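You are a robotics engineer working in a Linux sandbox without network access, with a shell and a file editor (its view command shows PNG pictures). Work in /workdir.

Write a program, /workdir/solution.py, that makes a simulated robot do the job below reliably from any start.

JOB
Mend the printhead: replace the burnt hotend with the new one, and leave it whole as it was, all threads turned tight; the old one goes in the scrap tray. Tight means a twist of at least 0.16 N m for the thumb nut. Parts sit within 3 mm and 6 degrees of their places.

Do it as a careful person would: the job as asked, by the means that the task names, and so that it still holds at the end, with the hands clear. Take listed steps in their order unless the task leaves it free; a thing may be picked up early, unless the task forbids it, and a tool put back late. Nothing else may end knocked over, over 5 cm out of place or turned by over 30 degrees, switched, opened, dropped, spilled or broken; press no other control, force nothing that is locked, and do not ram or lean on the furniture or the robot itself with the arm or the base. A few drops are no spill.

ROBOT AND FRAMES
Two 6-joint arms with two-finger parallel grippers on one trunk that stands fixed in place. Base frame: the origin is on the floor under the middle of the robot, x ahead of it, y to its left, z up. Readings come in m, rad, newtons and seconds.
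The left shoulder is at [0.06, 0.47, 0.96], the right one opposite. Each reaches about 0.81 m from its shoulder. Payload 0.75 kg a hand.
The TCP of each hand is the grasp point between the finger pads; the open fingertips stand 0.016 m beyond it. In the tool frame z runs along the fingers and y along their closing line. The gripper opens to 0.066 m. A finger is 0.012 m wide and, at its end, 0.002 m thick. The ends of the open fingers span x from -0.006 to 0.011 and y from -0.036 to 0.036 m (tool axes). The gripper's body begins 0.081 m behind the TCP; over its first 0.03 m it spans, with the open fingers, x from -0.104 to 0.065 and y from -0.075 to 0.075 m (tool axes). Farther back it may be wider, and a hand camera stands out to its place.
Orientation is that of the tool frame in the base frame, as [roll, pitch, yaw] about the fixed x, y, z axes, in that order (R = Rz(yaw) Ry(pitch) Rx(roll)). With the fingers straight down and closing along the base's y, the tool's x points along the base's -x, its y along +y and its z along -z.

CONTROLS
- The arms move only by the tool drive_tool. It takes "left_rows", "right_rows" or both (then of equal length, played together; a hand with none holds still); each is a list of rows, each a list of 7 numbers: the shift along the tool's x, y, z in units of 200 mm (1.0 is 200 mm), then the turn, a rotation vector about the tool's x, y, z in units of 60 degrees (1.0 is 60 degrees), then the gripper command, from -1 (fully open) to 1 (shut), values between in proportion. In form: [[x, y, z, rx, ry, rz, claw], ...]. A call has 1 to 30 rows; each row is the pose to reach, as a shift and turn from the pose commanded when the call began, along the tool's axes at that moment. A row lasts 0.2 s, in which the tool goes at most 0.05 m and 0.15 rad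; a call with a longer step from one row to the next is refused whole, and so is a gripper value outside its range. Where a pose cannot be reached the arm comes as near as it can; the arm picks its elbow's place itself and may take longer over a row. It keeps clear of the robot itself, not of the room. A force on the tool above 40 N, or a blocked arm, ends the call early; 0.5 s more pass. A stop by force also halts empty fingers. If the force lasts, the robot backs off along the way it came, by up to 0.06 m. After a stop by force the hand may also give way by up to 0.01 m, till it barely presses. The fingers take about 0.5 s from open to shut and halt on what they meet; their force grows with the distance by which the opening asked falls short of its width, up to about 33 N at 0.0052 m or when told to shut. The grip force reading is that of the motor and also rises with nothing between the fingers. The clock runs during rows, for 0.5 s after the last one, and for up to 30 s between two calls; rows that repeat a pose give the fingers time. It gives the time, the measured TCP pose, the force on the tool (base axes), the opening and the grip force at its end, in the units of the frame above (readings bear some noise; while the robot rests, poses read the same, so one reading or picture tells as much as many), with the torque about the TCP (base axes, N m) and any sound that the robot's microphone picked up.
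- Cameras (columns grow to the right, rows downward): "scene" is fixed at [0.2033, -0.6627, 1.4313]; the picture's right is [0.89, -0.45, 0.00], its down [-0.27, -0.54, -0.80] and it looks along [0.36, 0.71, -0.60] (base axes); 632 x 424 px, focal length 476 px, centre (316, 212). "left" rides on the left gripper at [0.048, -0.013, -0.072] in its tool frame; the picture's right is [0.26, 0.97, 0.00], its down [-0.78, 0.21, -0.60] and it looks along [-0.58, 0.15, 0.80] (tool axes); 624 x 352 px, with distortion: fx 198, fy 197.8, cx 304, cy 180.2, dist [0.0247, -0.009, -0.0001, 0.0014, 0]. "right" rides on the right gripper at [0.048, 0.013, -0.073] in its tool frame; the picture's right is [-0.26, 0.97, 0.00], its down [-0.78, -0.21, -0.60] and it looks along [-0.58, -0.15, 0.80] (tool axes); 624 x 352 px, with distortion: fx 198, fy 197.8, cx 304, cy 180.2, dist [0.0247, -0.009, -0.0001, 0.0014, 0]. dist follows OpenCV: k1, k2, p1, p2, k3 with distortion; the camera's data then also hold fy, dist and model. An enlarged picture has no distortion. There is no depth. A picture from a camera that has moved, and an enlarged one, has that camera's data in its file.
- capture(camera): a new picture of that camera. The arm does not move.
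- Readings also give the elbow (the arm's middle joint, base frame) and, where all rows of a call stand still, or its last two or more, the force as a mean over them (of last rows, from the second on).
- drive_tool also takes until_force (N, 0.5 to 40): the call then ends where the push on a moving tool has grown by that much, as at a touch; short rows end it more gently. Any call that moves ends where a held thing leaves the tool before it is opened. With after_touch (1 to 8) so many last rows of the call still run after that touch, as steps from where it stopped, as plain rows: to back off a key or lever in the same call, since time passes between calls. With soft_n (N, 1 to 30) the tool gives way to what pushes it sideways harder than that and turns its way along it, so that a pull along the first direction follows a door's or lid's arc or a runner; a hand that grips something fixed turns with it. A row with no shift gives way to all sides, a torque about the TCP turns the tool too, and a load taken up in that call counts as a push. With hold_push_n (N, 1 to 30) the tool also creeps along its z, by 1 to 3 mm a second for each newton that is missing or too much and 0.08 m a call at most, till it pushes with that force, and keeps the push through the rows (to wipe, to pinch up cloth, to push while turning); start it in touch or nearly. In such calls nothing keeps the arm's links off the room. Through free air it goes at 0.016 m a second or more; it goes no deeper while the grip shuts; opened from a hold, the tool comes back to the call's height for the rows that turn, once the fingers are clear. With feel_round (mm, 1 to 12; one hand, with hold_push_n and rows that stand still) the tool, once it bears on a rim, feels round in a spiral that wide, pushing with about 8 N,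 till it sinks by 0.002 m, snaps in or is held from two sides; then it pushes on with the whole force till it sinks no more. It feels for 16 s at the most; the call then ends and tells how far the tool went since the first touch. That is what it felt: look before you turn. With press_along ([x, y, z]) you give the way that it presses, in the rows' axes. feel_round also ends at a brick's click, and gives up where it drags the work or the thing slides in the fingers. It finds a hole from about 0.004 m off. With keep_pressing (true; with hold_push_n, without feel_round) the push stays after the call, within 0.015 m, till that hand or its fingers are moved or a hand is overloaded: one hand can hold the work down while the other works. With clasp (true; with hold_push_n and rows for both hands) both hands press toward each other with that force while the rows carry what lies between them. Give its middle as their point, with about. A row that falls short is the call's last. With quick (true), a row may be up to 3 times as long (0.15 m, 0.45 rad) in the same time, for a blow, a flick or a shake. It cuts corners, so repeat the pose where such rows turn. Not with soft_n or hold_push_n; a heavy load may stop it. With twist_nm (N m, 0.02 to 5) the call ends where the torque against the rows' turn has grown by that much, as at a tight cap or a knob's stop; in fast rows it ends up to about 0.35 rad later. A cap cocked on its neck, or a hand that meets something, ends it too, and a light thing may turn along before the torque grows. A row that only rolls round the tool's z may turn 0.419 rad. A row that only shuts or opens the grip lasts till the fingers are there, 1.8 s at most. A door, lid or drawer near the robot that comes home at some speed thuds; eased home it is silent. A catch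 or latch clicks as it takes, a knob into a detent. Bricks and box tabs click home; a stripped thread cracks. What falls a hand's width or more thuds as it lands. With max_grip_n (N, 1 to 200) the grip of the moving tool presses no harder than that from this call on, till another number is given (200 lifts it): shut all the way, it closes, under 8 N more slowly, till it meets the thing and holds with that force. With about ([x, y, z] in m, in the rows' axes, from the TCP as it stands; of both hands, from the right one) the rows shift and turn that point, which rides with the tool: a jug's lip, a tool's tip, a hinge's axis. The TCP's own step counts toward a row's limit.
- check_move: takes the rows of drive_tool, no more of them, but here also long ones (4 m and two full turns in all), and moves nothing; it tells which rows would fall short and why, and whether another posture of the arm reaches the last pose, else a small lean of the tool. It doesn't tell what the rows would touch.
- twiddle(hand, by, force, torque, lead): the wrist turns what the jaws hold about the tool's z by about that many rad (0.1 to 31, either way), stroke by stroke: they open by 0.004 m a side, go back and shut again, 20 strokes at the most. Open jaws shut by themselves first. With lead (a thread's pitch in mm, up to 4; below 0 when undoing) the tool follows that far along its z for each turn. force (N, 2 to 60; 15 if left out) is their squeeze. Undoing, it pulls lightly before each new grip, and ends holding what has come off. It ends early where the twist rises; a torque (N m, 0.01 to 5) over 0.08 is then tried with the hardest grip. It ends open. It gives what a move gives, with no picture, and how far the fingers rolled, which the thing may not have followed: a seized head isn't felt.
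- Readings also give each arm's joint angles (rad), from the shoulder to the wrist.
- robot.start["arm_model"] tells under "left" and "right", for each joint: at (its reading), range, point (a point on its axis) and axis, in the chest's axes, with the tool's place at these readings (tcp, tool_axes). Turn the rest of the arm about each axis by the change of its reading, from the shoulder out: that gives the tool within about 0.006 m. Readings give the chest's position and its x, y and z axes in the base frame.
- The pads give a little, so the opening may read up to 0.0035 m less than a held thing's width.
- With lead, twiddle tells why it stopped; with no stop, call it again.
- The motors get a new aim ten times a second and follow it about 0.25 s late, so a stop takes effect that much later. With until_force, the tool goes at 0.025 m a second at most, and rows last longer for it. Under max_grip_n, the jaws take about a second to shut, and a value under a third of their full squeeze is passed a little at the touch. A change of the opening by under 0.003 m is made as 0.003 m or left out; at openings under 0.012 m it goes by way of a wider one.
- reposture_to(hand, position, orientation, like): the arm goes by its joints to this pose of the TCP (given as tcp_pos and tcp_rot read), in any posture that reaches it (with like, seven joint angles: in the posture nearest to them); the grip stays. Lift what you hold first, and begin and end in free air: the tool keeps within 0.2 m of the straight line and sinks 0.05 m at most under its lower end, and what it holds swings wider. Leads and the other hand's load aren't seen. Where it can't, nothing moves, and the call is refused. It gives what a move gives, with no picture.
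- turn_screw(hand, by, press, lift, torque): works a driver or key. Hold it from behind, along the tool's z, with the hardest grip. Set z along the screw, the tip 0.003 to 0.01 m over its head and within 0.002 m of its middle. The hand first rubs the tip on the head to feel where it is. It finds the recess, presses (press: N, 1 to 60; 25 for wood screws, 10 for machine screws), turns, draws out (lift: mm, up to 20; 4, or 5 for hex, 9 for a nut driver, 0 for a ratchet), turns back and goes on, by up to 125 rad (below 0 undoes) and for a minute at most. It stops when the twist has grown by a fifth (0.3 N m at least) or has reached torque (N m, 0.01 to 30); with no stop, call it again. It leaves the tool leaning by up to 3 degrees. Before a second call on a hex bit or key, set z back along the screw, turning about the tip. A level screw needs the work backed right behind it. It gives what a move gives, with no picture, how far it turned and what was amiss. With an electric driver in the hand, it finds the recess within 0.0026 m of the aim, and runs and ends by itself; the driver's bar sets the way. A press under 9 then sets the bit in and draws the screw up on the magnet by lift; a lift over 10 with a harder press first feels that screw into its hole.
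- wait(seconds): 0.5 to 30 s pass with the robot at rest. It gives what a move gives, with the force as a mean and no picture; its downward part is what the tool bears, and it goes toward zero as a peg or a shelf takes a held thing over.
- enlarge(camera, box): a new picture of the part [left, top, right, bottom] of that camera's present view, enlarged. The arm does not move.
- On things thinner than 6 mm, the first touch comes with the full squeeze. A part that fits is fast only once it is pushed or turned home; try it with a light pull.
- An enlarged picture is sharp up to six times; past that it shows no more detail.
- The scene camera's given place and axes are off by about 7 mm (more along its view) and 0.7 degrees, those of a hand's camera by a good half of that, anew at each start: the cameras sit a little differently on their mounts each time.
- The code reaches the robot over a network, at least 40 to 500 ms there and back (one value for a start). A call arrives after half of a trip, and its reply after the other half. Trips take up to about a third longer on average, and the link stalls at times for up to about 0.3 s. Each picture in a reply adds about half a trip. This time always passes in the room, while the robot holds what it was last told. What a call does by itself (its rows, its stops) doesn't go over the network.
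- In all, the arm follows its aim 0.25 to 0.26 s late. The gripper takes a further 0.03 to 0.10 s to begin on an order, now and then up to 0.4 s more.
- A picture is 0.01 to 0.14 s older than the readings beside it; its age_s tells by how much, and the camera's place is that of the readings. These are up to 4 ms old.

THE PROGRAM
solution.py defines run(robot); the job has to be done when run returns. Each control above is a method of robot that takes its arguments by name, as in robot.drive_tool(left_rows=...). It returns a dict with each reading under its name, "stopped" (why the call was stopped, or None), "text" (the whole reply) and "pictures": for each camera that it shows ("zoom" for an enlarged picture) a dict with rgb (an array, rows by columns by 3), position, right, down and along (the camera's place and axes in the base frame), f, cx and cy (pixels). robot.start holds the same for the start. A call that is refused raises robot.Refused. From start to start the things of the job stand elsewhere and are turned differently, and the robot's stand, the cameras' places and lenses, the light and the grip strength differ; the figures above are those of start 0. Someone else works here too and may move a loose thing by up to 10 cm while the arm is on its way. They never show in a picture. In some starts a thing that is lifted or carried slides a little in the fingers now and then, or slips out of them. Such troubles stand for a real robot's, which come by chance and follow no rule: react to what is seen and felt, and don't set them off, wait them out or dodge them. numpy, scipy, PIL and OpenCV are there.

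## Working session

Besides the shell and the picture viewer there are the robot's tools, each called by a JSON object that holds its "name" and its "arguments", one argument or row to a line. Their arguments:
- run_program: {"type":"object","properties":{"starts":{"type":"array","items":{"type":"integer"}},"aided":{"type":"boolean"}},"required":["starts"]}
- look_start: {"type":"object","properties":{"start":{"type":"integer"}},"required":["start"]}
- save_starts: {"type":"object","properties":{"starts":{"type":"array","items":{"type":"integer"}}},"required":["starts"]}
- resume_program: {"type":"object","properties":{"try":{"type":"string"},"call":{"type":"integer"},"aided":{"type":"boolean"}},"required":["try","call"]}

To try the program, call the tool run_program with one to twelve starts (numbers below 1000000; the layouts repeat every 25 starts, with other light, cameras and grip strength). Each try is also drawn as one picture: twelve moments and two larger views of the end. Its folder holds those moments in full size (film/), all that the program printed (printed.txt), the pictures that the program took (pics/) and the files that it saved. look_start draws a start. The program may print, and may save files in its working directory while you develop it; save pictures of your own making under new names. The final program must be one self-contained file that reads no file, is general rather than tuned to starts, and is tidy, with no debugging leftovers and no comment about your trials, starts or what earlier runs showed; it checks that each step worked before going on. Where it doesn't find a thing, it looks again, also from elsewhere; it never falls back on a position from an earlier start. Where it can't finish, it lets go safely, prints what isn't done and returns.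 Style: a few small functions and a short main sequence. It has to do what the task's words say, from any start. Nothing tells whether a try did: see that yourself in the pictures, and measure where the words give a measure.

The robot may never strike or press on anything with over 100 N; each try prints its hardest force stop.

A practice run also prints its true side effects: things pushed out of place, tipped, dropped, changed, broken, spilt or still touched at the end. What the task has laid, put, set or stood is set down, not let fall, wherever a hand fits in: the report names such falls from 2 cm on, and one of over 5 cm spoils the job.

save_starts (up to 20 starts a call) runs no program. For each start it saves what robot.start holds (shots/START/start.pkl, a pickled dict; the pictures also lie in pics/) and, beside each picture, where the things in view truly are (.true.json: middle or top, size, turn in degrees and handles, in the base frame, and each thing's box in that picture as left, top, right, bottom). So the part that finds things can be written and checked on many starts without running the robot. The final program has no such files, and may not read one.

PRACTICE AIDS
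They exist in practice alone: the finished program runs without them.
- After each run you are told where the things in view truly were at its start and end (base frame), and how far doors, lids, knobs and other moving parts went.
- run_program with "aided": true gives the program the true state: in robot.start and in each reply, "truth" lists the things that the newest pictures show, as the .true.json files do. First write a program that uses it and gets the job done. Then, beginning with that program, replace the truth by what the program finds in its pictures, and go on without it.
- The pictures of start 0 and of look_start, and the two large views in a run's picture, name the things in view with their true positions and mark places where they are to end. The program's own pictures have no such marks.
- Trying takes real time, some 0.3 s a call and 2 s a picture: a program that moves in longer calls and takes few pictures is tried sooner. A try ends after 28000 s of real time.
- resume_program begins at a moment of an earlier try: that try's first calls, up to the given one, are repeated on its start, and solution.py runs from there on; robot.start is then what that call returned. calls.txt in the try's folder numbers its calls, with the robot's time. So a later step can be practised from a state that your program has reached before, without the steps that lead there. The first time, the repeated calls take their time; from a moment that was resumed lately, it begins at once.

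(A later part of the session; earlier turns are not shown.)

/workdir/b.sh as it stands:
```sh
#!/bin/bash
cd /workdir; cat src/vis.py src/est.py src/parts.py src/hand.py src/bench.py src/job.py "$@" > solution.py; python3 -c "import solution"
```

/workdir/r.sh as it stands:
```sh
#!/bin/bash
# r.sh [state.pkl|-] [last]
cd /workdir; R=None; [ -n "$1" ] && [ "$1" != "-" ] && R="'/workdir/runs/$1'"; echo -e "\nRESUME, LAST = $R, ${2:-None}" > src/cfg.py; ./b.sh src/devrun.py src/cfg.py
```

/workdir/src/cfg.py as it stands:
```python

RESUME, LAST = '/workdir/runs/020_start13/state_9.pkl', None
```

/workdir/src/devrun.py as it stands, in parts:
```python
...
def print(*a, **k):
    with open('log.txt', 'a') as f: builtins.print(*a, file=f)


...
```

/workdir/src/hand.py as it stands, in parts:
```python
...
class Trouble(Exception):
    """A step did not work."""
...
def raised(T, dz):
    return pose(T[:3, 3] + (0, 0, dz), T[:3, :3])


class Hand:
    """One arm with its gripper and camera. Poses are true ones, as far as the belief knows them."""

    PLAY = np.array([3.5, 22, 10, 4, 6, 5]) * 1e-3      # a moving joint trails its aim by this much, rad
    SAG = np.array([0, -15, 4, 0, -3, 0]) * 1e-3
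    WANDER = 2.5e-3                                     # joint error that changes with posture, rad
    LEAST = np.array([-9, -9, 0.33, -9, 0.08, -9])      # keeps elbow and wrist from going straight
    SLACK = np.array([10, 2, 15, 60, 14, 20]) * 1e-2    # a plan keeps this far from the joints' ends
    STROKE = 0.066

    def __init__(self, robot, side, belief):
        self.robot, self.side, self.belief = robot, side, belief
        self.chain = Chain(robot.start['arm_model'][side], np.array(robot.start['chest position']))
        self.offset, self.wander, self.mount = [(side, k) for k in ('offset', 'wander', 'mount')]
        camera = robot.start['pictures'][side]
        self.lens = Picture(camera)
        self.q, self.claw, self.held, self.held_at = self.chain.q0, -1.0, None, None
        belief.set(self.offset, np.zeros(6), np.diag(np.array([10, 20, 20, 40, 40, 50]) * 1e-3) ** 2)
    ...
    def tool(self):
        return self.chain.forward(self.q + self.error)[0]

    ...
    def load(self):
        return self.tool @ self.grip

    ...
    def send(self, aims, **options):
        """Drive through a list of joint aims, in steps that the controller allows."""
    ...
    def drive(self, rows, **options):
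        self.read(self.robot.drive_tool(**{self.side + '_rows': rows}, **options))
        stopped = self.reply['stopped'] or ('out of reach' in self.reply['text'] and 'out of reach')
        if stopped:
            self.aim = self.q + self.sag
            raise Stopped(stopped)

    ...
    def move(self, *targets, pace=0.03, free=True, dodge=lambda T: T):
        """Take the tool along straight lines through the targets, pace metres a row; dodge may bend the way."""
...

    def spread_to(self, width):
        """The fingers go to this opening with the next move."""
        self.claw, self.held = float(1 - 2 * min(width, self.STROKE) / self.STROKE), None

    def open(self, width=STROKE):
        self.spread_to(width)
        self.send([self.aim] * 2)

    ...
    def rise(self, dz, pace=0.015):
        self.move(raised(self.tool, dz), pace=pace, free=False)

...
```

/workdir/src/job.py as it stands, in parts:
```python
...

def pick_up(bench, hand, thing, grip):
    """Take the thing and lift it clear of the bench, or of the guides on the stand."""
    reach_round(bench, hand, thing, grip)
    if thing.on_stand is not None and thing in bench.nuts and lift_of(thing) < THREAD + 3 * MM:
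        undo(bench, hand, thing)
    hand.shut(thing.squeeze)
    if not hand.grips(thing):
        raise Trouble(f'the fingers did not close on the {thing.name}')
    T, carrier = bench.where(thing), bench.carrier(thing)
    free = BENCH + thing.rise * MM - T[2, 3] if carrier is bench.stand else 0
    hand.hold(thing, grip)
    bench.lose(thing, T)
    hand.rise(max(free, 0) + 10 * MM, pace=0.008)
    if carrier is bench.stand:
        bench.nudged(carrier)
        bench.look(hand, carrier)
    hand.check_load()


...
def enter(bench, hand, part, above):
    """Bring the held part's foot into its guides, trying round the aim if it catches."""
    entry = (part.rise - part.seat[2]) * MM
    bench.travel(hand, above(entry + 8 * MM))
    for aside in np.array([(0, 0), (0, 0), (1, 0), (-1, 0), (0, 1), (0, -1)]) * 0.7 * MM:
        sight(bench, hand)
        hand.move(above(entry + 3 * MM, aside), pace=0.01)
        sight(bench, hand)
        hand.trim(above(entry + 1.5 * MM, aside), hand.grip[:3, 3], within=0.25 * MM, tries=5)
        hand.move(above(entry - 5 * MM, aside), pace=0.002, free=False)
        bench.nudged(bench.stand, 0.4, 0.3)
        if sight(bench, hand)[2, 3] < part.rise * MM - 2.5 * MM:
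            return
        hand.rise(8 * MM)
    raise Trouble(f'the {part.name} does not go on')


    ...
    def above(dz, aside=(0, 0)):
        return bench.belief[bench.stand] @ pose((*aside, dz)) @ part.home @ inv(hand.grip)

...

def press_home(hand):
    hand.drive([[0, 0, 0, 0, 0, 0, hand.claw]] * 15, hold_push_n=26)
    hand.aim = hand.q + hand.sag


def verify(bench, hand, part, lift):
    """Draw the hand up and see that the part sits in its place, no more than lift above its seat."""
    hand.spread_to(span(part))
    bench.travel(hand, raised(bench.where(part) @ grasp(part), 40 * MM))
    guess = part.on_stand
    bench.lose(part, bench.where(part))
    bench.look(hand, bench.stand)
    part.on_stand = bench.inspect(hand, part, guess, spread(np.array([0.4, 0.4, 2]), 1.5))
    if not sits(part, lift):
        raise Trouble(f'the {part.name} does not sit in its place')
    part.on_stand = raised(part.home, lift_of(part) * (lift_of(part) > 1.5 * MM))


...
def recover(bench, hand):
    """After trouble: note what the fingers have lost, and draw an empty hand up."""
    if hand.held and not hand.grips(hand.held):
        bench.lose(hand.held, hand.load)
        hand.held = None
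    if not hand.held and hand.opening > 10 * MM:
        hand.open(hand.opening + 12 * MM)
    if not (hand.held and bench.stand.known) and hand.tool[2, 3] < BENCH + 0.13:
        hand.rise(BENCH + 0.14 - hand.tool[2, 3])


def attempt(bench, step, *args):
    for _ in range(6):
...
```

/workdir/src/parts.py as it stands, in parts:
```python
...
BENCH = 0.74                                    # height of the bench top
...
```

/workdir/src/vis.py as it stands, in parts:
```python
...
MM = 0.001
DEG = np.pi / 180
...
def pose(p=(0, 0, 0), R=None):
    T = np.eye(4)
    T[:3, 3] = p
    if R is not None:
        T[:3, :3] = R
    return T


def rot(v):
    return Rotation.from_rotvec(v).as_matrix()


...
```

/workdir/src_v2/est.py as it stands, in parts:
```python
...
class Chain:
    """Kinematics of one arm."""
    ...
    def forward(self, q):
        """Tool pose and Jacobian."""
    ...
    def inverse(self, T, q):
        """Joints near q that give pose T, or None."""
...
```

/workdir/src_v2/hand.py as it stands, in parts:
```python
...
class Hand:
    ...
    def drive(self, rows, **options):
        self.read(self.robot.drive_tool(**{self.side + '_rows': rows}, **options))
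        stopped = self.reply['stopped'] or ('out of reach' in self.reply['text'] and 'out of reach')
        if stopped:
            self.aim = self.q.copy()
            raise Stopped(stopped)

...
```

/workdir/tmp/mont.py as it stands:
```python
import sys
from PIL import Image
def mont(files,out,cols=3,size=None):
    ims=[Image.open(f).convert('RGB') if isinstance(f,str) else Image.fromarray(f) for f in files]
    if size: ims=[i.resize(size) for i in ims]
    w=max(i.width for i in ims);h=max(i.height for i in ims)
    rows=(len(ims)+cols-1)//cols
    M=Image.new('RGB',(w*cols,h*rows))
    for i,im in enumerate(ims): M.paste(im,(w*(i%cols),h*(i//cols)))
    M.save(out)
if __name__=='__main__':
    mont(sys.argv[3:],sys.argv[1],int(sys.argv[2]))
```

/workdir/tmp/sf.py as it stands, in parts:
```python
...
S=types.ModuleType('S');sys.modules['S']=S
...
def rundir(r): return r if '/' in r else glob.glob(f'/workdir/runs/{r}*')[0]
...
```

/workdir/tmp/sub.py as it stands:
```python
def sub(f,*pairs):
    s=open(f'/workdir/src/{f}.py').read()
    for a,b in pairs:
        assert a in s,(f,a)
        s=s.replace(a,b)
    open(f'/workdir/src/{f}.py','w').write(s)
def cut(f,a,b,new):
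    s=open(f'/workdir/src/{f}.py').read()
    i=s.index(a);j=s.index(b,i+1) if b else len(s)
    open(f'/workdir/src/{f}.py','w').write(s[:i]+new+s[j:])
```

```bash
cd /workdir/tmp; cat > kp.py <<'E'
from sf import *
globals().update({k:v for k,v in S.__dict__.items() if not k.startswith('__')})
for run,st in (('019_start13',13),('019_start4',4)):
    start=pickle.load(open(f'/workdir/shots/{st}/start.pkl','rb'))
    L=pickle.load(open(rundir(run)+'/log.pkl','rb'))
    side='left'
    ch=Chain(start['arm_model'][side],np.array(start['chest position']))
    C=ch.forward(ch.q0)[0];aim=ch.q0.copy();D=[];Tq=[];Q=[]
    for n,name,k,r in L:
        if name!='drive_tool' or side+'_rows' not in k: continue
        row=np.array(k[side+'_rows'][-1]); C=C@pose(row[:3]*.2,rot(row[3:6]*60*DEG))
        qm=np.array(r[side+'_joint angles'])[ch.index]
        T=pose(r[side+'_tcp_pos'],Rotation.from_euler('xyz',r[side+'_tcp_rot']).as_matrix())
        q=ch.inverse(T,qm)
        if r['stopped']: C=T; print('stop',n)
        aim=ch.inverse(C,q)
        J=ch.forward(q)[1]
        D.append(aim-q);Tq.append(J.T@np.r_[r[side+'_wrist_force'],r[side+'_wrist_torque']]);Q.append(q)
    D,Tq,Q=map(np.array,(D,Tq,Q))
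    for j in range(6):
        A=np.c_[D[:,j],np.ones(len(D))];x=np.linalg.lstsq(A,Tq[:,j],rcond=None)[0]
        print(run,j,x,'resid',(Tq[:,j]-A@x).std().round(3),'sd D',D[:,j].std().round(4),'mean',D[:,j].mean().round(4),'sdT',Tq[:,j].std().round(3))
E
python3 kp.py
```

```text
019_start13 0 [-53.19  -0.01] resid 0.272 sd D 0.0014 mean -0.0004 sdT 0.283
019_start13 1 [-84.72  -0.64] resid 0.844 sd D 0.0035 mean -0.01 sdT 0.895
019_start13 2 [-80.33   0.2 ] resid 1.421 sd D 0.0038 mean 0.0029 sdT 1.453
019_start13 3 [ 3.22 -0.01] resid 0.104 sd D 0.0034 mean 0.001 sdT 0.105
019_start13 4 [-70.35  -0.29] resid 0.807 sd D 0.0031 mean -0.0033 sdT 0.835
019_start13 5 [-1.43 -0.01] resid 0.027 sd D 0.0065 mean -0.0004 sdT 0.029
019_start4 0 [-12.33   0.01] resid 0.251 sd D 0.0013 mean -0.0003 sdT 0.252
019_start4 1 [6.76 0.15] resid 0.868 sd D 0.004 mean -0.013 sdT 0.868
019_start4 2 [-80.07   0.24] resid 1.277 sd D 0.0036 mean 0.0047 sdT 1.31
019_start4 3 [-5.92  0.  ] resid 0.101 sd D 0.0025 mean -0.0003 sdT 0.102
019_start4 4 [-43.95  -0.36] resid 0.63 sd D 0.0035 mean -0.0054 sdT 0.648
019_start4 5 [-2.18 -0.  ] resid 0.026 sd D 0.0065 mean -0.0001 sdT 0.029
```

```bash
cd /workdir/tmp; cat > kp2.py <<'E'
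from sf import *
globals().update({k:v for k,v in S.__dict__.items() if not k.startswith('__')})
np.set_printoptions(precision=3)
start=pickle.load(open(f'/workdir/shots/13/start.pkl','rb'));side='left'
ch=Chain(start['arm_model'][side],np.array(start['chest position']))
print(ch.point,ch.axis,ch.limits)
for run in('020_start13','021_start13'):
  L=pickle.load(open(rundir(run)+'/log.pkl','rb'))
  for i,(n,name,k,r) in enumerate(L):
    if 'hold_push_n' in k:
      for n,name,k,r in L[i-1:i+3]:
        if name!='drive_tool': continue
        qm=np.array(r[side+'_joint angles'])[ch.index]
        T=pose(r[side+'_tcp_pos'],Rotation.from_euler('xyz',r[side+'_tcp_rot']).as_matrix())
        q=ch.inverse(T,qm);J=ch.forward(q)[1]
        print(n,T[:3,3]*1e3,'q',q,'F',r[side+'_wrist_force'],r[side+'_wrist_torque'],'tau',J.T@np.r_[r[side+'_wrist_force'],r[side+'_wrist_torque']])
        if 'hold_push_n' in k: print('   dq for 29mm down',np.linalg.solve(J,[0,0,-.029,0,0,0]), 'tau for 26N',J.T@[0,0,-26,0,0,0])
E
python3 kp2.py
```

```text
[[0.06  0.47  0.912]
 [0.06  0.47  0.96 ]
 [0.135 0.448 1.256]
 [0.326 0.391 1.279]
 [0.421 0.363 1.291]
 [0.42  0.363 1.186]] [[ 0.     0.    -1.   ]
 [ 0.285  0.959  0.   ]
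 [ 0.285  0.959  0.   ]
 [-0.952  0.283 -0.118]
 [ 0.285  0.959  0.001]
 [ 0.011 -0.004  1.   ]] [[-3.054  3.054]
 [-1.815  1.222]
 [ 0.035  3.107]
 [-3.054  3.054]
 [-1.833  2.199]
 [-3.054  3.054]]
296 [499.8 343.4 799. ] q [0.27  0.573 1.646 0.031 0.893 1.918] F [6.1, -1.6, 4.1] [-0.08, 0.15, 0.05] tau [-0.119 -2.768 -3.281  0.143 -1.158  0.056]
297 [500.  343.8 797. ] q [0.271 0.573 1.655 0.025 0.875 1.922] F [-9.8, 3.6, 27.3] [-0.02, 0.98, -0.02] tau [-0.326 -9.862 -1.767  0.14   2.811  0.01 ]
   dq for 29mm down [ 0.     0.058  0.012  0.001 -0.07  -0.002] tau for 26N [ 0.    11.902  6.37  -0.078  0.196  0.   ]
298 [501.5 343.1 785.6] q [0.271 0.598 1.657 0.029 0.843 1.919] F [-6.8, 1.9, 2.3] [-0.05, -0.23, 0.0] tau [ 0.025 -0.06   1.956 -0.023  1.153 -0.005]
299 [495.5 342.4 820.9] q [0.271 0.538 1.623 0.039 0.983 1.898] F [-2.1, 1.5, -1.6] [-0.04, -0.04, -0.03] tau [-0.355  1.014  1.238 -0.157  0.432 -0.031]
311 [500.4 343.5 798.5] q [0.269 0.58  1.635 0.033 0.905 1.908] F [-0.8, -1.2, 4.2] [0.1, 0.23, -0.01] tau [ 0.64  -1.603 -0.604  0.197  0.326 -0.004]
312 [504.3 342.9 796.4] q [0.267 0.582 1.641 0.036 0.874 1.888] F [-14.7, 4.5, 29.3] [-0.09, 0.8, -0.25] tau [  0.12  -10.278  -0.639   0.09    3.562  -0.214]
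   dq for 29mm down [ 0.     0.058  0.011  0.002 -0.069 -0.003] tau for 26N [ 0.    12.015  6.432 -0.111  0.232  0.   ]
313 [502.6 343.5 782.2] q [0.267 0.614 1.64  0.035 0.858 1.902] F [-4.3, 1.9, 3.3] [0.03, 0.19, -0.02] tau [-0.277 -0.501  1.21  -0.103  1.097 -0.014]
314 [494.7 344.6 813.1] q [0.269 0.56  1.612 0.032 0.993 1.92 ] F [0.2, -0.5, -3.5] [-0.07, -0.21, 0.04] tau [ 0.152  1.315  0.507  0.09  -0.302  0.034]
```

```bash
cd /workdir/runs; for r in 019_start13 019_start4; do sed -n '/=== 6/,/=== 7/p' $r/log.txt | cut -c1-200; done; grep -h "#" 0{17,18,19,20}*/log.txt | cut -c1-150 | sort | uniq -c | head -20
```

```text
=== 6 take_off air duct
> pick_up call 153 t=311.1 left air duct
  match 155 stand 0.94 [-0.22 -0.12  0.49] [-0.04  0.04 -0.01] f=397
  match 157 stand 0.87 [ 0.1  -0.17 -0.19] [ 0.    0.03 -0.03] f=358
  # 160 drive_tool None ['heard: pop']
  match 161 stand 0.92 [-1.24 -0.21 -0.37] [0.09 0.19 0.54] f=364
  load 162 air duct 0.98 [ 0.86 -0.11  0.56] [ 0.24  0.21 -0.25] open 0.0513
> set_down call 162 t=322.3 left
  load 164 air duct 1.00 [-0.03 -0.03  0.1 ] [-0.04  0.05  0.01] open 0.0513
  match 168 air duct 0.99 [0.36 0.47 0.38] [-0.02 -0.11  0.11] f=859
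    air duct at [536.4  467.28 755.5 ] -88.0 | true ([0.539, 0.461, 0.755], -88.0, 0)
== checkpoint 7 call 168 time 331.8
=== 7 take_off burnt hotend
=== 6 take_off air duct
> pick_up call 155 t=361.3 left air duct
  match 157 stand 0.92 [0.31 0.02 0.49] [-0.09 -0.03 -0.13] f=393
  match 159 stand 0.94 [ 0.01 -0.23 -0.11] [-0.01  0.01 -0.03] f=358
  # 163 drive_tool None ['heard: pop']
  match 164 stand 0.93 [-1.28 -0.08 -0.34] [0.07 0.26 0.82] f=358
  load 165 air duct 1.00 [ 0.87 -0.03 -0.76] [-0.03  0.46 -0.41] open 0.0514
> set_down call 165 t=375.7 left
  load 167 air duct 1.00 [-0.01 -0.    0.07] [-0.02  0.08 -0.04] open 0.0514
  match 171 air duct 0.99 [-0.78 -0.12  0.6 ] [-0.06 -0.09 -0.04] f=810
    air duct at [576.78 257.83 755.5 ] -80.3 | true ([0.573, 0.26, 0.755], -80.0, 0)
== checkpoint 7 call 171 time 388.0
=== 7 take_off burnt hotend
      1   # 160 drive_tool None ['heard: pop']
      1   # 163 drive_tool None ['heard: pop']
      1   # 297 drive_tool None ['heard: snap']grep: 017*/log.txt: No such file or directory
```

```bash
cd /workdir/runs; grep -rh -i "stopped in\|ended\|twist" */printed.txt */log.txt 2>/dev/null | sed 's/[0-9][0-9.]*/N/g' | cut -c1-260 | sort | uniq -c | sort -rn | head -20
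```

```text
      2   # N drive_tool stopped in row N (left hand): the held thing left the tool; the commanded pose is now the measured one ['stopped in row N (left hand): the held thing left the tool; the commanded pose is now the measured one']
      1 Trying again: stopped in row N (left hand): the held thing left the tool; the commanded pose is now the measured one.
```

```bash
cd /workdir/runs; ls; grep -l twist_nm */solution.py; for f in 01[0-6]*/printed.txt; do echo $f; grep -i -m3 "stop\|twist" $f | cut -c1-300; done; cat ../src/x8.py | head -50
```

```text
002_start1
004_start8
005_start1
006_start1
006_start2
007_start1
008_start13
009_start13
009_start3
009_start8
010_start13
011_start13
012_start13
013_start13
014_start13
015_start13
016_start13
017_start1
017_start10
017_start13
017_start15
017_start19
017_start23
017_start4
017_start8
018_start13
019_start13
019_start4
020_start13
021_start13
014_start13/solution.py
019_start13/solution.py
019_start4/solution.py
020_start13/solution.py
021_start13/solution.py
010_start13/printed.txt
  # 34 twiddle the arm has no room for the strokes ['fingers rolled: -0.593', 'strokes: 3', 'stopped: the arm has no room for the strokes']
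stopped: the arm has no room for the strokes
  # 40 twiddle the arm has no room for the strokes ['fingers rolled: -0.244', 'strokes: 3', 'stopped: the arm has no room for the strokes']
011_start13/printed.txt
012_start13/printed.txt
013_start13/printed.txt
014_start13/printed.txt
015_start13/printed.txt
016_start13/printed.txt
  # 123 drive_tool stopped in row 2 (left hand): the held thing left the tool; the commanded pose is now the measured one ['stopped in row 2 (left hand): the held thing left the tool; the commanded pose is now the measured one']

def main(robot):
    B, L = restore('/workdir/runs/013_start13/state_off.pkl', robot)
    L.read(robot.start)
    grp = [(STAND, pose()), (DUCT, pose((-.039, 0, .02))), (CLAMP, pose((0, 0, .044))), (FAN, pose((0, 0, .052))), (GUARD, pose((0, 0, .067)))] + [(NUT, pose((u * MM, v * MM, .075))) for u, v in STUDS]
    def see(group=grp):
        S = B['stand']
        pic = L.photo(apply(S, [(u, v, z) for u in (-.06, .08) for v in (-.04, .04) for z in (.02, .085)]))
        eff = L.effects(S, 'stand'); prior = inv(L.camera) @ S
        T, cov, m = pic.locate(group, prior, B.link(eff)[1], L.in_front())
        d = gap(prior, T); print('see', robot.n, round(m, 2), d[:3] * 1000, d[3:] / DEG, pic.f[0])
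        if m > 0.7: B.learn(eff, gap(prior, T), cov)
        print([(t['name'], t['centre'], t.get('yaw')) for t in robot.truth or [] if 'nut' in t['name'] or 'stand' in t['name']])
    def at(z): return B['stand'] @ pose((.02, .02, z + TIP), pointing(np.pi))
    def roll(to, claw, **k):
        d = (to - L.aim[5]) * L.roll_sense
        n = int(abs(d) / 0.41) + 1
        rows = [[0, 0, 0, 0, 0, 0, claw]] + [[0, 0, 0, 0, 0, float(d * j / n / (60 * DEG)), claw] for j in range(1, n + 1)]
        L.claw = claw
        L.read(robot.drive_tool(left_rows=rows, **k)); L.aim[5] = L.q[5] if L.reply['stopped'] else to
        r = L.reply
        print('roll', robot.n, r['time'], 'q5', L.q[5].round(3), 'lag', (L.q[5] - to).round(4), 'err', err(L, at(0.0795))[:3], 'axis', (inv(B['stand']) @ L.tool)[:2, 2] / DEG, 'open', L.opening, r['left_grip_force'], r['left_wrist_force'], r['left_wrist_torque'])
    wide = 1 - 2 * 0.034 / 0.066
    def over(z):
        T = L.tool.copy(); T[:3, 3] = at(z)[:3, 3]; return T
    for z in (0.092, 0.086, 0.083):
        L.move(over(z), pace=0.005, free=False); print(z, err(L, at(0.0795))[:3], L.reply['left_wrist_force'])
        if z > 0.09: L.trim(over(z))
    see(grp[:-2])
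    for k in range(9):
        if k: roll(2.8, wide)
        roll(-2.8, 1.0, max_grip_n=8, twist_nm=0.1)
        see(grp[:-2])
        if L.reply['stopped'] or k == 6: break
    checkpoint((B, L), robot, 'seated')
    for f in (8, 12, 16, 22):
        roll(1.0, wide)
        roll(1.0, 1.0, max_grip_n=f)
        for k in range(6):
            roll(L.aim[5] - 0.06, 1.0)
        see(grp[:-2])
```

```bash
cd /workdir/runs; cut -c1-230 014_start13/printed.txt | head -60; echo; cut -c1-230 015_start13/printed.txt | head -40; grep -B3 -A3 "left the tool" 016_start13/printed.txt | cut -c1-230
```

```text
0.092 [-1.03 -0.23 12.53] [-1.5, 1.2, -0.2]
0.086 [-0.42  0.46  4.54] [3.7, -1.2, -1.7]
0.083 [-0.32  0.46  4.43] [-4.0, 0.6, 0.0]
see 65 0.87 [ 0.45 -0.05  0.52] [-0.08  0.08  0.02] 298.5
[('print head stand', [0.503, 0.292, 0.782], -89.0), ('thumb nut', [0.523, 0.282, 0.826], -33.0), ('thumb nut', [0.482, 0.321, 0.821], -89.0)]
roll 66 132.1 q5 -2.791 lag 0.0086 err [-0.08 -0.62  4.69] axis [0.38 0.23] open 0.0228 7.5 [-3.1, 0.2, 0.5] [0.08, -0.18, -0.01]
see 67 0.85 [-0.17  0.49 -0.86] [ 0.07 -0.11 -0.03] 363.1
[('print head stand', [0.503, 0.292, 0.782], -89.0), ('thumb nut', [0.523, 0.282, 0.825], 9.0), ('thumb nut', [0.482, 0.321, 0.821], -89.0)]
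roll 68 136.3 q5 2.792 lag -0.0081 err [-0.16 -0.04  3.8 ] axis [0.23 0.21] open 0.0338 0.0 [2.1, -1.5, -0.1] [0.09, 0.17, 0.01]
roll 69 141.2 q5 -2.783 lag 0.017 err [-0.28 -0.64  3.59] axis [0.34 0.26] open 0.0227 8.9 [2.1, -0.3, 1.7] [-0.03, 0.05, 0.08]
see 70 0.86 [-0.06  0.49  0.35] [-0.04 -0.07 -0.05] 359.4
[('print head stand', [0.503, 0.292, 0.782], -89.0), ('thumb nut', [0.523, 0.282, 0.825], 52.0), ('thumb nut', [0.482, 0.321, 0.821], -89.0)]
roll 71 145.3 q5 2.792 lag -0.0081 err [ 0.3  -0.53  3.77] axis [0.48 0.39] open 0.0337 0.0 [1.0, -0.5, -0.3] [0.02, 0.03, -0.03]
roll 72 150.0 q5 -2.785 lag 0.015 err [ 0.2  -0.32  3.69] axis [0.41 0.35] open 0.0228 8.4 [-4.1, 1.3, 0.3] [-0.1, -0.16, 0.05]
see 73 0.85 [-0.02  0.21 -0.2 ] [ 0.02 -0.05 -0.  ] 361.2
[('print head stand', [0.503, 0.292, 0.782], -89.0), ('thumb nut', [0.523, 0.282, 0.824], 97.0), ('thumb nut', [0.482, 0.321, 0.821], -89.0)]
roll 74 154.1 q5 2.789 lag -0.0107 err [0.27 0.21 3.72] axis [0.27 0.32] open 0.0338 0.1 [0.6, -0.3, -0.7] [0.09, 0.15, -0.01]
roll 75 158.3 q5 -2.782 lag 0.018 err [0.61 0.2  3.3 ] axis [0.43 0.54] open 0.0228 9.1 [2.6, -1.4, 0.3] [-0.11, -0.06, 0.03]
see 76 0.86 [0.03 0.07 0.24] [-0.02  0.   -0.05] 359.4
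[('print head stand', [0.503, 0.292, 0.782], -89.0), ('thumb nut', [0.523, 0.282, 0.823], 141.0), ('thumb nut', [0.482, 0.321, 0.821], -89.0)]
roll 77 162.6 q5 2.796 lag -0.0042 err [0.79 0.63 3.56] axis [0.47 0.56] open 0.0338 0.0 [3.7, -1.2, -0.2] [0.03, -0.01, -0.02]
roll 78 166.8 q5 -2.783 lag 0.0174 err [1.27 0.22 3.64] axis [0.57 0.61] open 0.0227 7.5 [1.2, -0.4, 0.9] [-0.03, 0.04, 0.02]
see 79 0.86 [-0.24  0.45  0.03] [-0.01 -0.01 -0.05] 361.0
[('print head stand', [0.502, 0.292, 0.782], -89.0), ('thumb nut', [0.522, 0.282, 0.823], -173.0), ('thumb nut', [0.482, 0.321, 0.821], -89.0)]
roll 80 170.9 q5 2.791 lag -0.0095 err [0.62 0.71 3.85] axis [0.32 0.31] open 0.0337 0.1 [2.5, -1.0, -0.6] [0.07, 0.16, 0.01]
roll 81 175.1 q5 -2.783 lag 0.0173 err [0.77 0.2  3.42] axis [0.48 0.53] open 0.0227 8.5 [3.8, -1.4, 0.2] [-0.14, -0.04, 0.03]
see 82 0.86 [ 0.01 -0.17  0.26] [-0.01  0.01 -0.03] 359.4
[('print head stand', [0.503, 0.292, 0.782], -89.0), ('thumb nut', [0.523, 0.282, 0.822], -128.0), ('thumb nut', [0.482, 0.321, 0.821], -89.0)]
roll 83 179.2 q5 2.788 lag -0.0121 err [0.47 0.47 3.74] axis [0.43 0.42] open 0.0337 0.0 [1.6, -0.2, 0.0] [-0.04, 0.04, 0.03]
roll 84 184.0 q5 -2.786 lag 0.0143 err [-0.04  0.17  3.84] axis [0.48 0.4 ] open 0.023 4.9 [-2.0, 1.6, 0.4] [-0.05, -0.15, 0.08]
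see 85 0.86 [-0.08  0.13  0.1 ] [-0.02  0.02 -0.07] 361.2
[('print head stand', [0.503, 0.292, 0.782], -89.0), ('thumb nut', [0.523, 0.282, 0.821], -31.0), ('thumb nut', [0.482, 0.321, 0.821], -89.0)]
== checkpoint seated call 85
roll 86 187.3 q5 0.99 lag -0.01 err [0.48 0.76 4.05] axis [0.37 0.44] open 0.0337 0.1 [-0.1, 0.1, -0.5] [-0.08, -0.09, 0.04]
roll 87 189.1 q5 1.002 lag 0.0018 err [ 0.65 -0.16  4.02] axis [0.55 0.6 ] open 0.0227 8.0 [2.5, -1.5, -0.5] [0.1, 0.1, 0.0]
roll 88 190.1 q5 0.946 lag 0.0063 err [ 0.6  -0.35  4.  ] axis [0.75 0.42] open 0.0225 8.1 [3.2, -1.9, -0.6] [0.07, -0.12, 0.04]
roll 89 191.1 q5 0.893 lag 0.0133 err [ 0.52 -0.26  4.02] axis [0.57 0.53] open 0.0227 8.5 [2.8, -0.6, -0.6] [0.06, 0.15, 0.06]
roll 90 192.3 q5 0.833 lag 0.0128 err [ 0.52 -0.35  4.02] axis [0.54 0.51] open 0.0227 8.5 [-0.3, 0.5, 0.7] [0.06, 0.0, 0.14]
roll 91 193.4 q5 0.776 lag 0.016 err [ 0.1  -0.54  4.02] axis [0.59 0.36] open 0.0228 8.4 [1.2, -0.7, 1.0] [0.0, -0.14, 0.13]
roll 92 194.4 q5 0.711 lag 0.0107 err [-0.5  -0.44  3.92] axis [0.59 0.29] open 0.0228 8.7 [-2.1, -0.1, -0.3] [0.02, -0.14, 0.14]
roll 93 195.4 q5 0.65 lag 0.0098 err [-0.92 -0.62  3.82] axis [0.57 0.1 ] open 0.0229 9.2 [-4.2, 0.3, 0.1] [-0.05, -0.13, 0.13]
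see 94 0.85 [-0.84  0.8   1.12] [-0.08  0.   -0.29] 277.1
[('print head stand', [0.503, 0.292, 0.782], -89.0), ('thumb nut', [0.523, 0.282, 0.821], -32.0), ('thumb nut', [0.482, 0.321, 0.821], -89.0)]
roll 95 196.9 q5 0.991 lag -0.0087 err [-1.84 -0.47  4.4 ] axis [0.33 0.18] open 0.0338 0.0 [1.6, -0.1, -0.5] [0.04, 0.18, 0.05]
roll 96 198.8 q5 0.997 lag -0.0028 err [-1.57 -0.78  4.57] axis [0.57 0.16] open 0.0226 9.9 [-1.0, -0.7, 0.4] [0.08, 0.0, 0.05]
roll 97 200.3 q5 0.944 lag 0.0036 err [-1.37 -0.68  4.47] axis [0.6  0.22] open 0.0224 9.9 [-2.1, -0.1, -0.1] [0.1, 0.01, 0.07]
roll 98 201.3 q5 0.887 lag 0.0069 err [-1.16 -0.28  4.48] axis [0.53 0.25] open 0.0226 9.8 [1.2, 0.0, 0.8] [0.06, 0.16, 0.07]
roll 99 202.3 q5 0.831 lag 0.011 err [-0.85 -0.18  4.48] axis [0.49 0.25] open 0.0226 10.4 [3.6, -1.2, 0.3] [0.04, 0.23, 0.15]
roll 100 203.4 q5 0.774 lag 0.0136 err [-1.13 -0.29  4.48] axis [0.5  0.33] open 0.0227 10.9 [0.0, 0.6, 2.1] [-0.01, -0.2, 0.16]
roll 101 204.5 q5 0.714 lag 0.0138 err [-1.44 -0.39  4.47] axis [0.6  0.19] open 0.0227 11.3 [-1.0, -0.1, 0.9] [-0.04, -0.14, 0.21]
roll 102 205.5 q5 0.657 lag 0.017 err [-2.03 -0.49  4.28] axis [0.6  0.13] open 0.0227 10.5 [-2.0, -0.2, 2.7] [-0.05, -0.09, 0.15]
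see 103 0.85 [ 0.09 -0.01 -0.04] [ 0.06  0.06 -0.11] 277.1
[('print head stand', [0.503, 0.292, 0.782], -89.0), ('thumb nut', [0.523, 0.282, 0.821], -34.0), ('thumb nut', [0.482, 0.321, 0.821], -89.0)]
roll 104 207.1 q5 0.994 lag -0.0064 err [-1.36 -0.    4.27] axis [0.39 0.3 ] open 0.0337 0.1 [4.6, -2.1, -0.2] [0.08, 0.14, -0.03]
roll 105 208.6 q5 0.998 lag -0.0021 err [-1.27 -0.52  4.35] axis [0.52 0.33] open 0.0223 15.6 [0.1, -1.2, -0.7] [0.12, 0.07, 0.02]
roll 106 209.6 q5 0.954 lag 0.0144 err [-1.17 -0.42  4.35] axis [0.54 0.34] open 0.0223 15.0 [0.4, -1.1, 0.2] [0.04, 0.18, 0.16]
roll 107 210.6 q5 0.888 lag 0.0078 err [-1.16 -0.32  4.36] axis [0.45 0.4 ] open 0.0222 15.6 [-0.4, -0.4, 0.1] [0.03, 0.06, 0.13]
roll 108 211.6 q5 0.834 lag 0.0138 err [-1.06 -0.21  4.36] axis [0.46 0.3 ] open 0.0224 15.5 [1.8, -0.2, -0.3] [0.03, 0.11, 0.13]
roll 109 212.7 q5 0.772 lag 0.0122 err [-1.07 -0.21  4.44] axis [0.57 0.28] open 0.0224 16.0 [-0.7, -0.9, -0.1] [0.0, -0.04, 0.19]
roll 110 213.7 q5 0.72 lag 0.0198 err [-1.26 -0.31  4.35] axis [0.55 0.3 ] open 0.0225 16.3 [1.8, -1.0, 0.5] [-0.03, 0.0, 0.22]

  # 86 drive_tool None ['left hand out of reach, approached as far as the arm can: row 4 (row 4: joint 6 at its end (1 is at the shoulder); short by 0.001 m and 0.07 rad)']
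roll 86 41.5 q5 3.05 lag 2.0498 err [ 3.05 -0.34  1.37] axis [0.84 0.28] open 0.034 0.0 [3.1, -1.4, 0.1] [0.08, 0.02, -0.06]
Traceback (most recent call last):
  File "solution.py", line 708, in run
    try: main(spy)
         ~~~~^^^^^
  File "solution.py", line 734, in main
    L.move(pose(at(0.0795)[:3, 3], L.tool[:3, :3])); L.trim(pose(at(0.0795)[:3, 3], L.tool[:3, :3]))
    ~~~~~~^^^^^^^^^^^^^^^^^^^^^^^^^^^^^^^^^^^^^^^^^
  File "solution.py", line 558, in move
    raise Trouble(f'the {self.side} hand cannot reach {np.round(T[:3, 3], 3)}')
<run_path>.Trouble: the left hand cannot reach [0.52 0.28 0.84]
roll 121 220.4 q5 0.238 lag -0.0024 err [-5.72  2.68  0.19] axis [-0.36 -0.74] open 0.014 33.0 [-11.1, 4.4, -0.4] [0.08, -0.18, 0.02]
see 122 0.53 [0.05 4.95 0.18] [-0.6  -0.28  0.1 ] 308.7
[('print head stand', [0.508, 0.292, 0.785], -91.0), ('thumb nut', [0.531, 0.282, 0.823], -59.0), ('thumb nut', [0.491, 0.323, 0.825], -91.0)]
  # 123 drive_tool stopped in row 2 (left hand): the held thing left the tool; the commanded pose is now the measured one ['stopped in row 2 (left hand): the held thing left the tool; the commanded pose is now the measured one']
roll 123 223.1 q5 0.299 lag -0.0006 err [-4.53  4.18  1.86] axis [-0.59 -0.54] open 0.0 25.8 [-1.5, 0.0, 1.5] [0.02, -0.16, 0.03]
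roll 124 224.1 q5 0.352 lag -0.0073 err [-5.13  3.79  1.65] axis [-0.49 -0.75] open 0.0 25.7 [1.2, -0.9, 1.0] [-0.04, -0.18, -0.05]
see 125 0.6 [-0.57  5.83  1.08] [-0.73 -0.28 -0.16] 298.0
```

```bash
cd /workdir/tmp; cat > e.py <<'E'
from sub import *
sub('hand',("""            self.aim = self.q + self.sag
            raise Stopped""","""            self.aim = self.q.copy()
            raise Stopped"""),
("""    STROKE = 0.066
""","""    STIFFNESS = np.array([175, 175, 175, 45, 45, 45])   # N m per rad
    STROKE = 0.066
"""),
("""    def spread_to(self""","""    def press(self, force):
        \"\"\"Bear straight down with about this force, then ease off. Gives the robot's report.\"\"\"
        load = -force * self.chain.forward(self.q)[1][2] / self.STIFFNESS
        self.send([self.q + self.sag + load * share for share in (0.3, 0.6, 0.8, 1, 1, 1)])
        report = self.reply['text']
        self.send([self.q + self.sag + load * 0.4, self.q + self.sag])
        return report

    def spread_to(self"""))
cut('job','def press_home','def verify','''def press_home(hand):
    if not any('snap' in hand.press(force) for force in (14, 20, 26, 32)):
        print(f'The {hand.held.name} was not heard to snap in.')


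''')
sub('job',("""    hand.rise(max(free, 0) + 10 * MM, pace=0.008)
""","""    pull(hand, max(free, 0) + 10 * MM)
"""),
("""def pick_up(""","""def pull(hand, lift):
    \"\"\"Raise the hand by lift, pulling harder if what it holds sits fast.\"\"\"
    start = hand.tool
    for more in (0, 10, 20, 30):
        hand.move(raised(start, lift + more * MM), pace=0.008, free=False)
        if hand.tool[2, 3] > start[2, 3] + lift - 6 * MM:
            return
    raise Trouble(f'the {hand.held.name} does not come off')


def pick_up("""),
("hand.move(above(entry + 3 * MM, aside), pace=0.01)","hand.move(above(entry + 4.5 * MM, aside), pace=0.01)"),
("""    if not hand.held and hand.opening > 10 * MM:
        hand.open(hand.opening + 12 * MM)
    if not (hand.held and bench.stand.known) and hand.tool[2, 3] < BENCH + 0.13:
        hand.rise(BENCH + 0.14 - hand.tool[2, 3])
""","""    if not hand.held and hand.opening > 10 * MM:
        hand.open(hand.opening + 12 * MM)
    if not (hand.held and bench.stand.known) and hand.tool[2, 3] < BENCH + 0.13:
        hand.rise(BENCH + 0.14 - hand.tool[2, 3])
    if not hand.held:
        hand.open()
"""))
E
python3 e.py; cd ..; ./r.sh 021_start13/state_10.pkl
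```

```text
(no output)
```

{"name": "resume_program", "arguments": {
  "try": "021_start13",
  "call": 286,
  "aided": true
}}

```text
start 13: the program ran to its end; ended at 522 s after 2 calls; force stops 0; side effects: none; picture: runs/022_start13/film.png
truly, at the start (base frame, m): print head stand middle [0.503, 0.291, 0.782], turned -90.0 degrees; new hotend middle [0.653, 0.046, 0.76], turned 91.0 degrees; clamp plate middle [0.503, 0.301, 0.788], turned -90.0 degrees; heat sink fan middle [0.503, 0.301, 0.799], turned -90.0 degrees; fan guard middle [0.503, 0.301, 0.811], turned -90.0 degrees; air duct middle [0.503, 0.34, 0.776], turned -90.0 degrees; thumb nut middle [0.523, 0.281, 0.821], turned -90.0 degrees; thumb nut middle [0.483, 0.321, 0.821], turned -90.0 degrees; scrap tray top [0.646, -0.336, 0.752], turned -91.0 degrees; print head board middle [0.58, -0.14, 0.744], turned -91.0 degrees
truly, at the end (base frame, m): print head stand middle [0.501, 0.292, 0.782], turned -89.0 degrees; new hotend middle [0.574, 0.068, 0.76], turned 33.0 degrees; clamp plate middle [0.6, 0.399, 0.744], turned -89.0 degrees; heat sink fan middle [0.615, 0.315, 0.747], turned -89.0 degrees; fan guard middle [0.458, 0.479, 0.744], turned -89.0 degrees; air duct middle [0.539, 0.461, 0.755], turned -88.0 degrees; thumb nut middle [0.452, 0.416, 0.746], turned -58.0 degrees; thumb nut middle [0.581, 0.464, 0.746], turned -57.0 degrees; burnt hotend middle [0.639, -0.334, 0.764], turned 173.0 degrees; scrap tray top [0.646, -0.336, 0.752], turned -91.0 degrees; scrap tray middle [0.646, -0.336, 0.763], turned -91.0 degrees; print head board middle [0.58, -0.14, 0.744], turned -91.0 degrees; print head leaflet middle [0.862, -0.15, 0.873], turned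 -90.0 degrees
CRASH 288 Trouble('the left hand cannot reach [0.53 0.08 0.88]')
```

```bash
cd /workdir; cut -c1-200 runs/022_start13/log.txt | head -12; ./r.sh -
```

```text
=== 10 put_on air duct
> pick_up call 286 t=0 left air duct
  # 287 drive_tool None ['left hand out of reach, approached as far as the arm can: row 2 (row 2: joint 2 at its end (1 is at the shoulder); short by 0.027 m and 0.0 rad)']
Trying again: out of reach.
> recover call 287 t=521.3 left
Traceback (most recent call last):
  File "solution.py", line 1379, in attempt
    return step(bench, *args)
  File "solution.py", line 1351, in put_on
    pick_up(bench, hand, part, grasp(part))
    ~~~~~~~^^^^^^^^^^^^^^^^^^^^^^^^^^^^^^^^
  File "solution.py", line 1527, in g
```

{"name": "run_program", "arguments": {
  "starts": [4,1,8],
  "aided": true
}}

```text
start 4: the program ran to its end; ended at 876 s after 445 calls; force stops 1, the hardest at 44 N; side effects: ph duct is still touched; picture: runs/023_start4/film.png
truly, at the start (base frame, m): print head stand middle [0.461, 0.282, 0.782], turned -81.0 degrees; new hotend middle [0.649, 0.051, 0.76], turned 93.0 degrees; clamp plate middle [0.459, 0.291, 0.788], turned -81.0 degrees; heat sink fan middle [0.459, 0.291, 0.799], turned -81.0 degrees; fan guard middle [0.459, 0.291, 0.811], turned -81.0 degrees; air duct middle [0.454, 0.33, 0.776], turned -81.0 degrees; thumb nut middle [0.482, 0.275, 0.821], turned -81.0 degrees; thumb nut middle [0.437, 0.308, 0.821], turned -81.0 degrees; scrap tray top [0.655, -0.331, 0.752], turned -89.0 degrees; print head board middle [0.582, -0.137, 0.744], turned -89.0 degrees
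truly, at the end (base frame, m): print head stand middle [0.635, 0.143, 0.788], turned 167.0 degrees; new hotend middle [0.65, 0.098, 0.783], turned -120.0 degrees; clamp plate middle [0.573, 0.24, 0.744], turned -80.0 degrees; heat sink fan middle [0.447, 0.464, 0.747], turned -81.0 degrees; fan guard middle [0.563, 0.318, 0.744], turned -81.0 degrees; air duct middle [0.458, 0.118, 0.965], turned 137.0 degrees; thumb nut middle [0.43, 0.403, 0.746], turned -46.0 degrees; thumb nut middle [0.498, 0.403, 0.746], turned -70.0 degrees; burnt hotend middle [0.649, -0.331, 0.764], turned 69.0 degrees; scrap tray top [0.655, -0.331, 0.752], turned -89.0 degrees; scrap tray middle [0.655, -0.331, 0.763], turned -89.0 degrees; print head board middle [0.582, -0.137, 0.744], turned -89.0 degrees; print head leaflet middle [0.855, -0.108, 0.873], turned -90.0 degrees
CRASH 445 Trouble('too many tries')

start 1: the program ran to its end; ended at 1131 s after 618 calls; force stops 0; side effects: none; picture: runs/023_start1/film.png
truly, at the start (base frame, m): print head stand middle [0.561, 0.337, 0.782], turned -92.0 degrees; new hotend middle [0.663, 0.066, 0.76], turned 89.0 degrees; clamp plate middle [0.562, 0.347, 0.788], turned -92.0 degrees; heat sink fan middle [0.562, 0.347, 0.799], turned -92.0 degrees; fan guard middle [0.562, 0.347, 0.811], turned -92.0 degrees; air duct middle [0.563, 0.386, 0.776], turned -92.0 degrees; thumb nut middle [0.581, 0.326, 0.821], turned -92.0 degrees; thumb nut middle [0.542, 0.368, 0.821], turned -92.0 degrees; scrap tray top [0.644, -0.316, 0.752], turned -93.0 degrees; print head board middle [0.584, -0.118, 0.744], turned -93.0 degrees
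truly, at the end (base frame, m): print head stand middle [0.557, 0.341, 0.782], turned -93.0 degrees; clamp plate middle [0.557, 0.351, 0.788], turned -93.0 degrees; heat sink fan middle [0.557, 0.351, 0.799], turned -93.0 degrees; fan guard middle [0.557, 0.351, 0.811], turned -93.0 degrees; air duct middle [0.559, 0.39, 0.776], turned -93.0 degrees; thumb nut middle [0.576, 0.33, 0.821], turned -89.0 degrees; thumb nut middle [0.538, 0.372, 0.821], turned -85.0 degrees; burnt hotend middle [0.636, -0.315, 0.764], turned -179.0 degrees; scrap tray top [0.644, -0.316, 0.752], turned -93.0 degrees; scrap tray middle [0.644, -0.316, 0.763], turned -93.0 degrees; print head board middle [0.584, -0.118, 0.744], turned -93.0 degrees; print head leaflet middle [0.862, -0.15, 0.873], turned -90.0 degrees
DONE 618 1131.0

start 8: the program ran to its end; ended at 1126 s after 681 calls; force stops 0; side effects: none; picture: runs/023_start8/film.png
truly, at the start (base frame, m): print head stand middle [0.579, 0.365, 0.782], turned -66.0 degrees; new hotend middle [0.644, 0.031, 0.76], turned 94.0 degrees; clamp plate middle [0.575, 0.374, 0.788], turned -66.0 degrees; heat sink fan middle [0.575, 0.374, 0.799], turned -66.0 degrees; fan guard middle [0.575, 0.374, 0.811], turned -66.0 degrees; air duct middle [0.559, 0.41, 0.776], turned -66.0 degrees; thumb nut middle [0.601, 0.364, 0.821], turned -66.0 degrees; thumb nut middle [0.548, 0.384, 0.821], turned -66.0 degrees; burnt hotend middle [0.572, 0.381, 0.772], turned 137.0 degrees; scrap tray top [0.656, -0.351, 0.752], turned -88.0 degrees; print head board middle [0.58, -0.158, 0.744], turned -88.0 degrees
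truly, at the end (base frame, m): print head stand middle [0.595, 0.377, 0.782], turned -69.0 degrees; clamp plate middle [0.592, 0.386, 0.788], turned -69.0 degrees; heat sink fan middle [0.592, 0.386, 0.799], turned -69.0 degrees; fan guard middle [0.592, 0.386, 0.811], turned -69.0 degrees; air duct middle [0.578, 0.423, 0.776], turned -69.0 degrees; thumb nut middle [0.392, 0.37, 0.752], turned -15.0 degrees; thumb nut middle [0.489, 0.327, 0.746], turned -44.0 degrees; burnt hotend middle [0.65, -0.352, 0.764], turned -155.0 degrees; scrap tray top [0.656, -0.351, 0.752], turned -88.0 degrees; scrap tray middle [0.656, -0.351, 0.763], turned -88.0 degrees; print head board middle [0.58, -0.159, 0.744], turned -88.0 degrees; print head leaflet middle [0.862, -0.15, 0.873], turned -90.0 degrees
CRASH 681 Trouble('too many tries')
```

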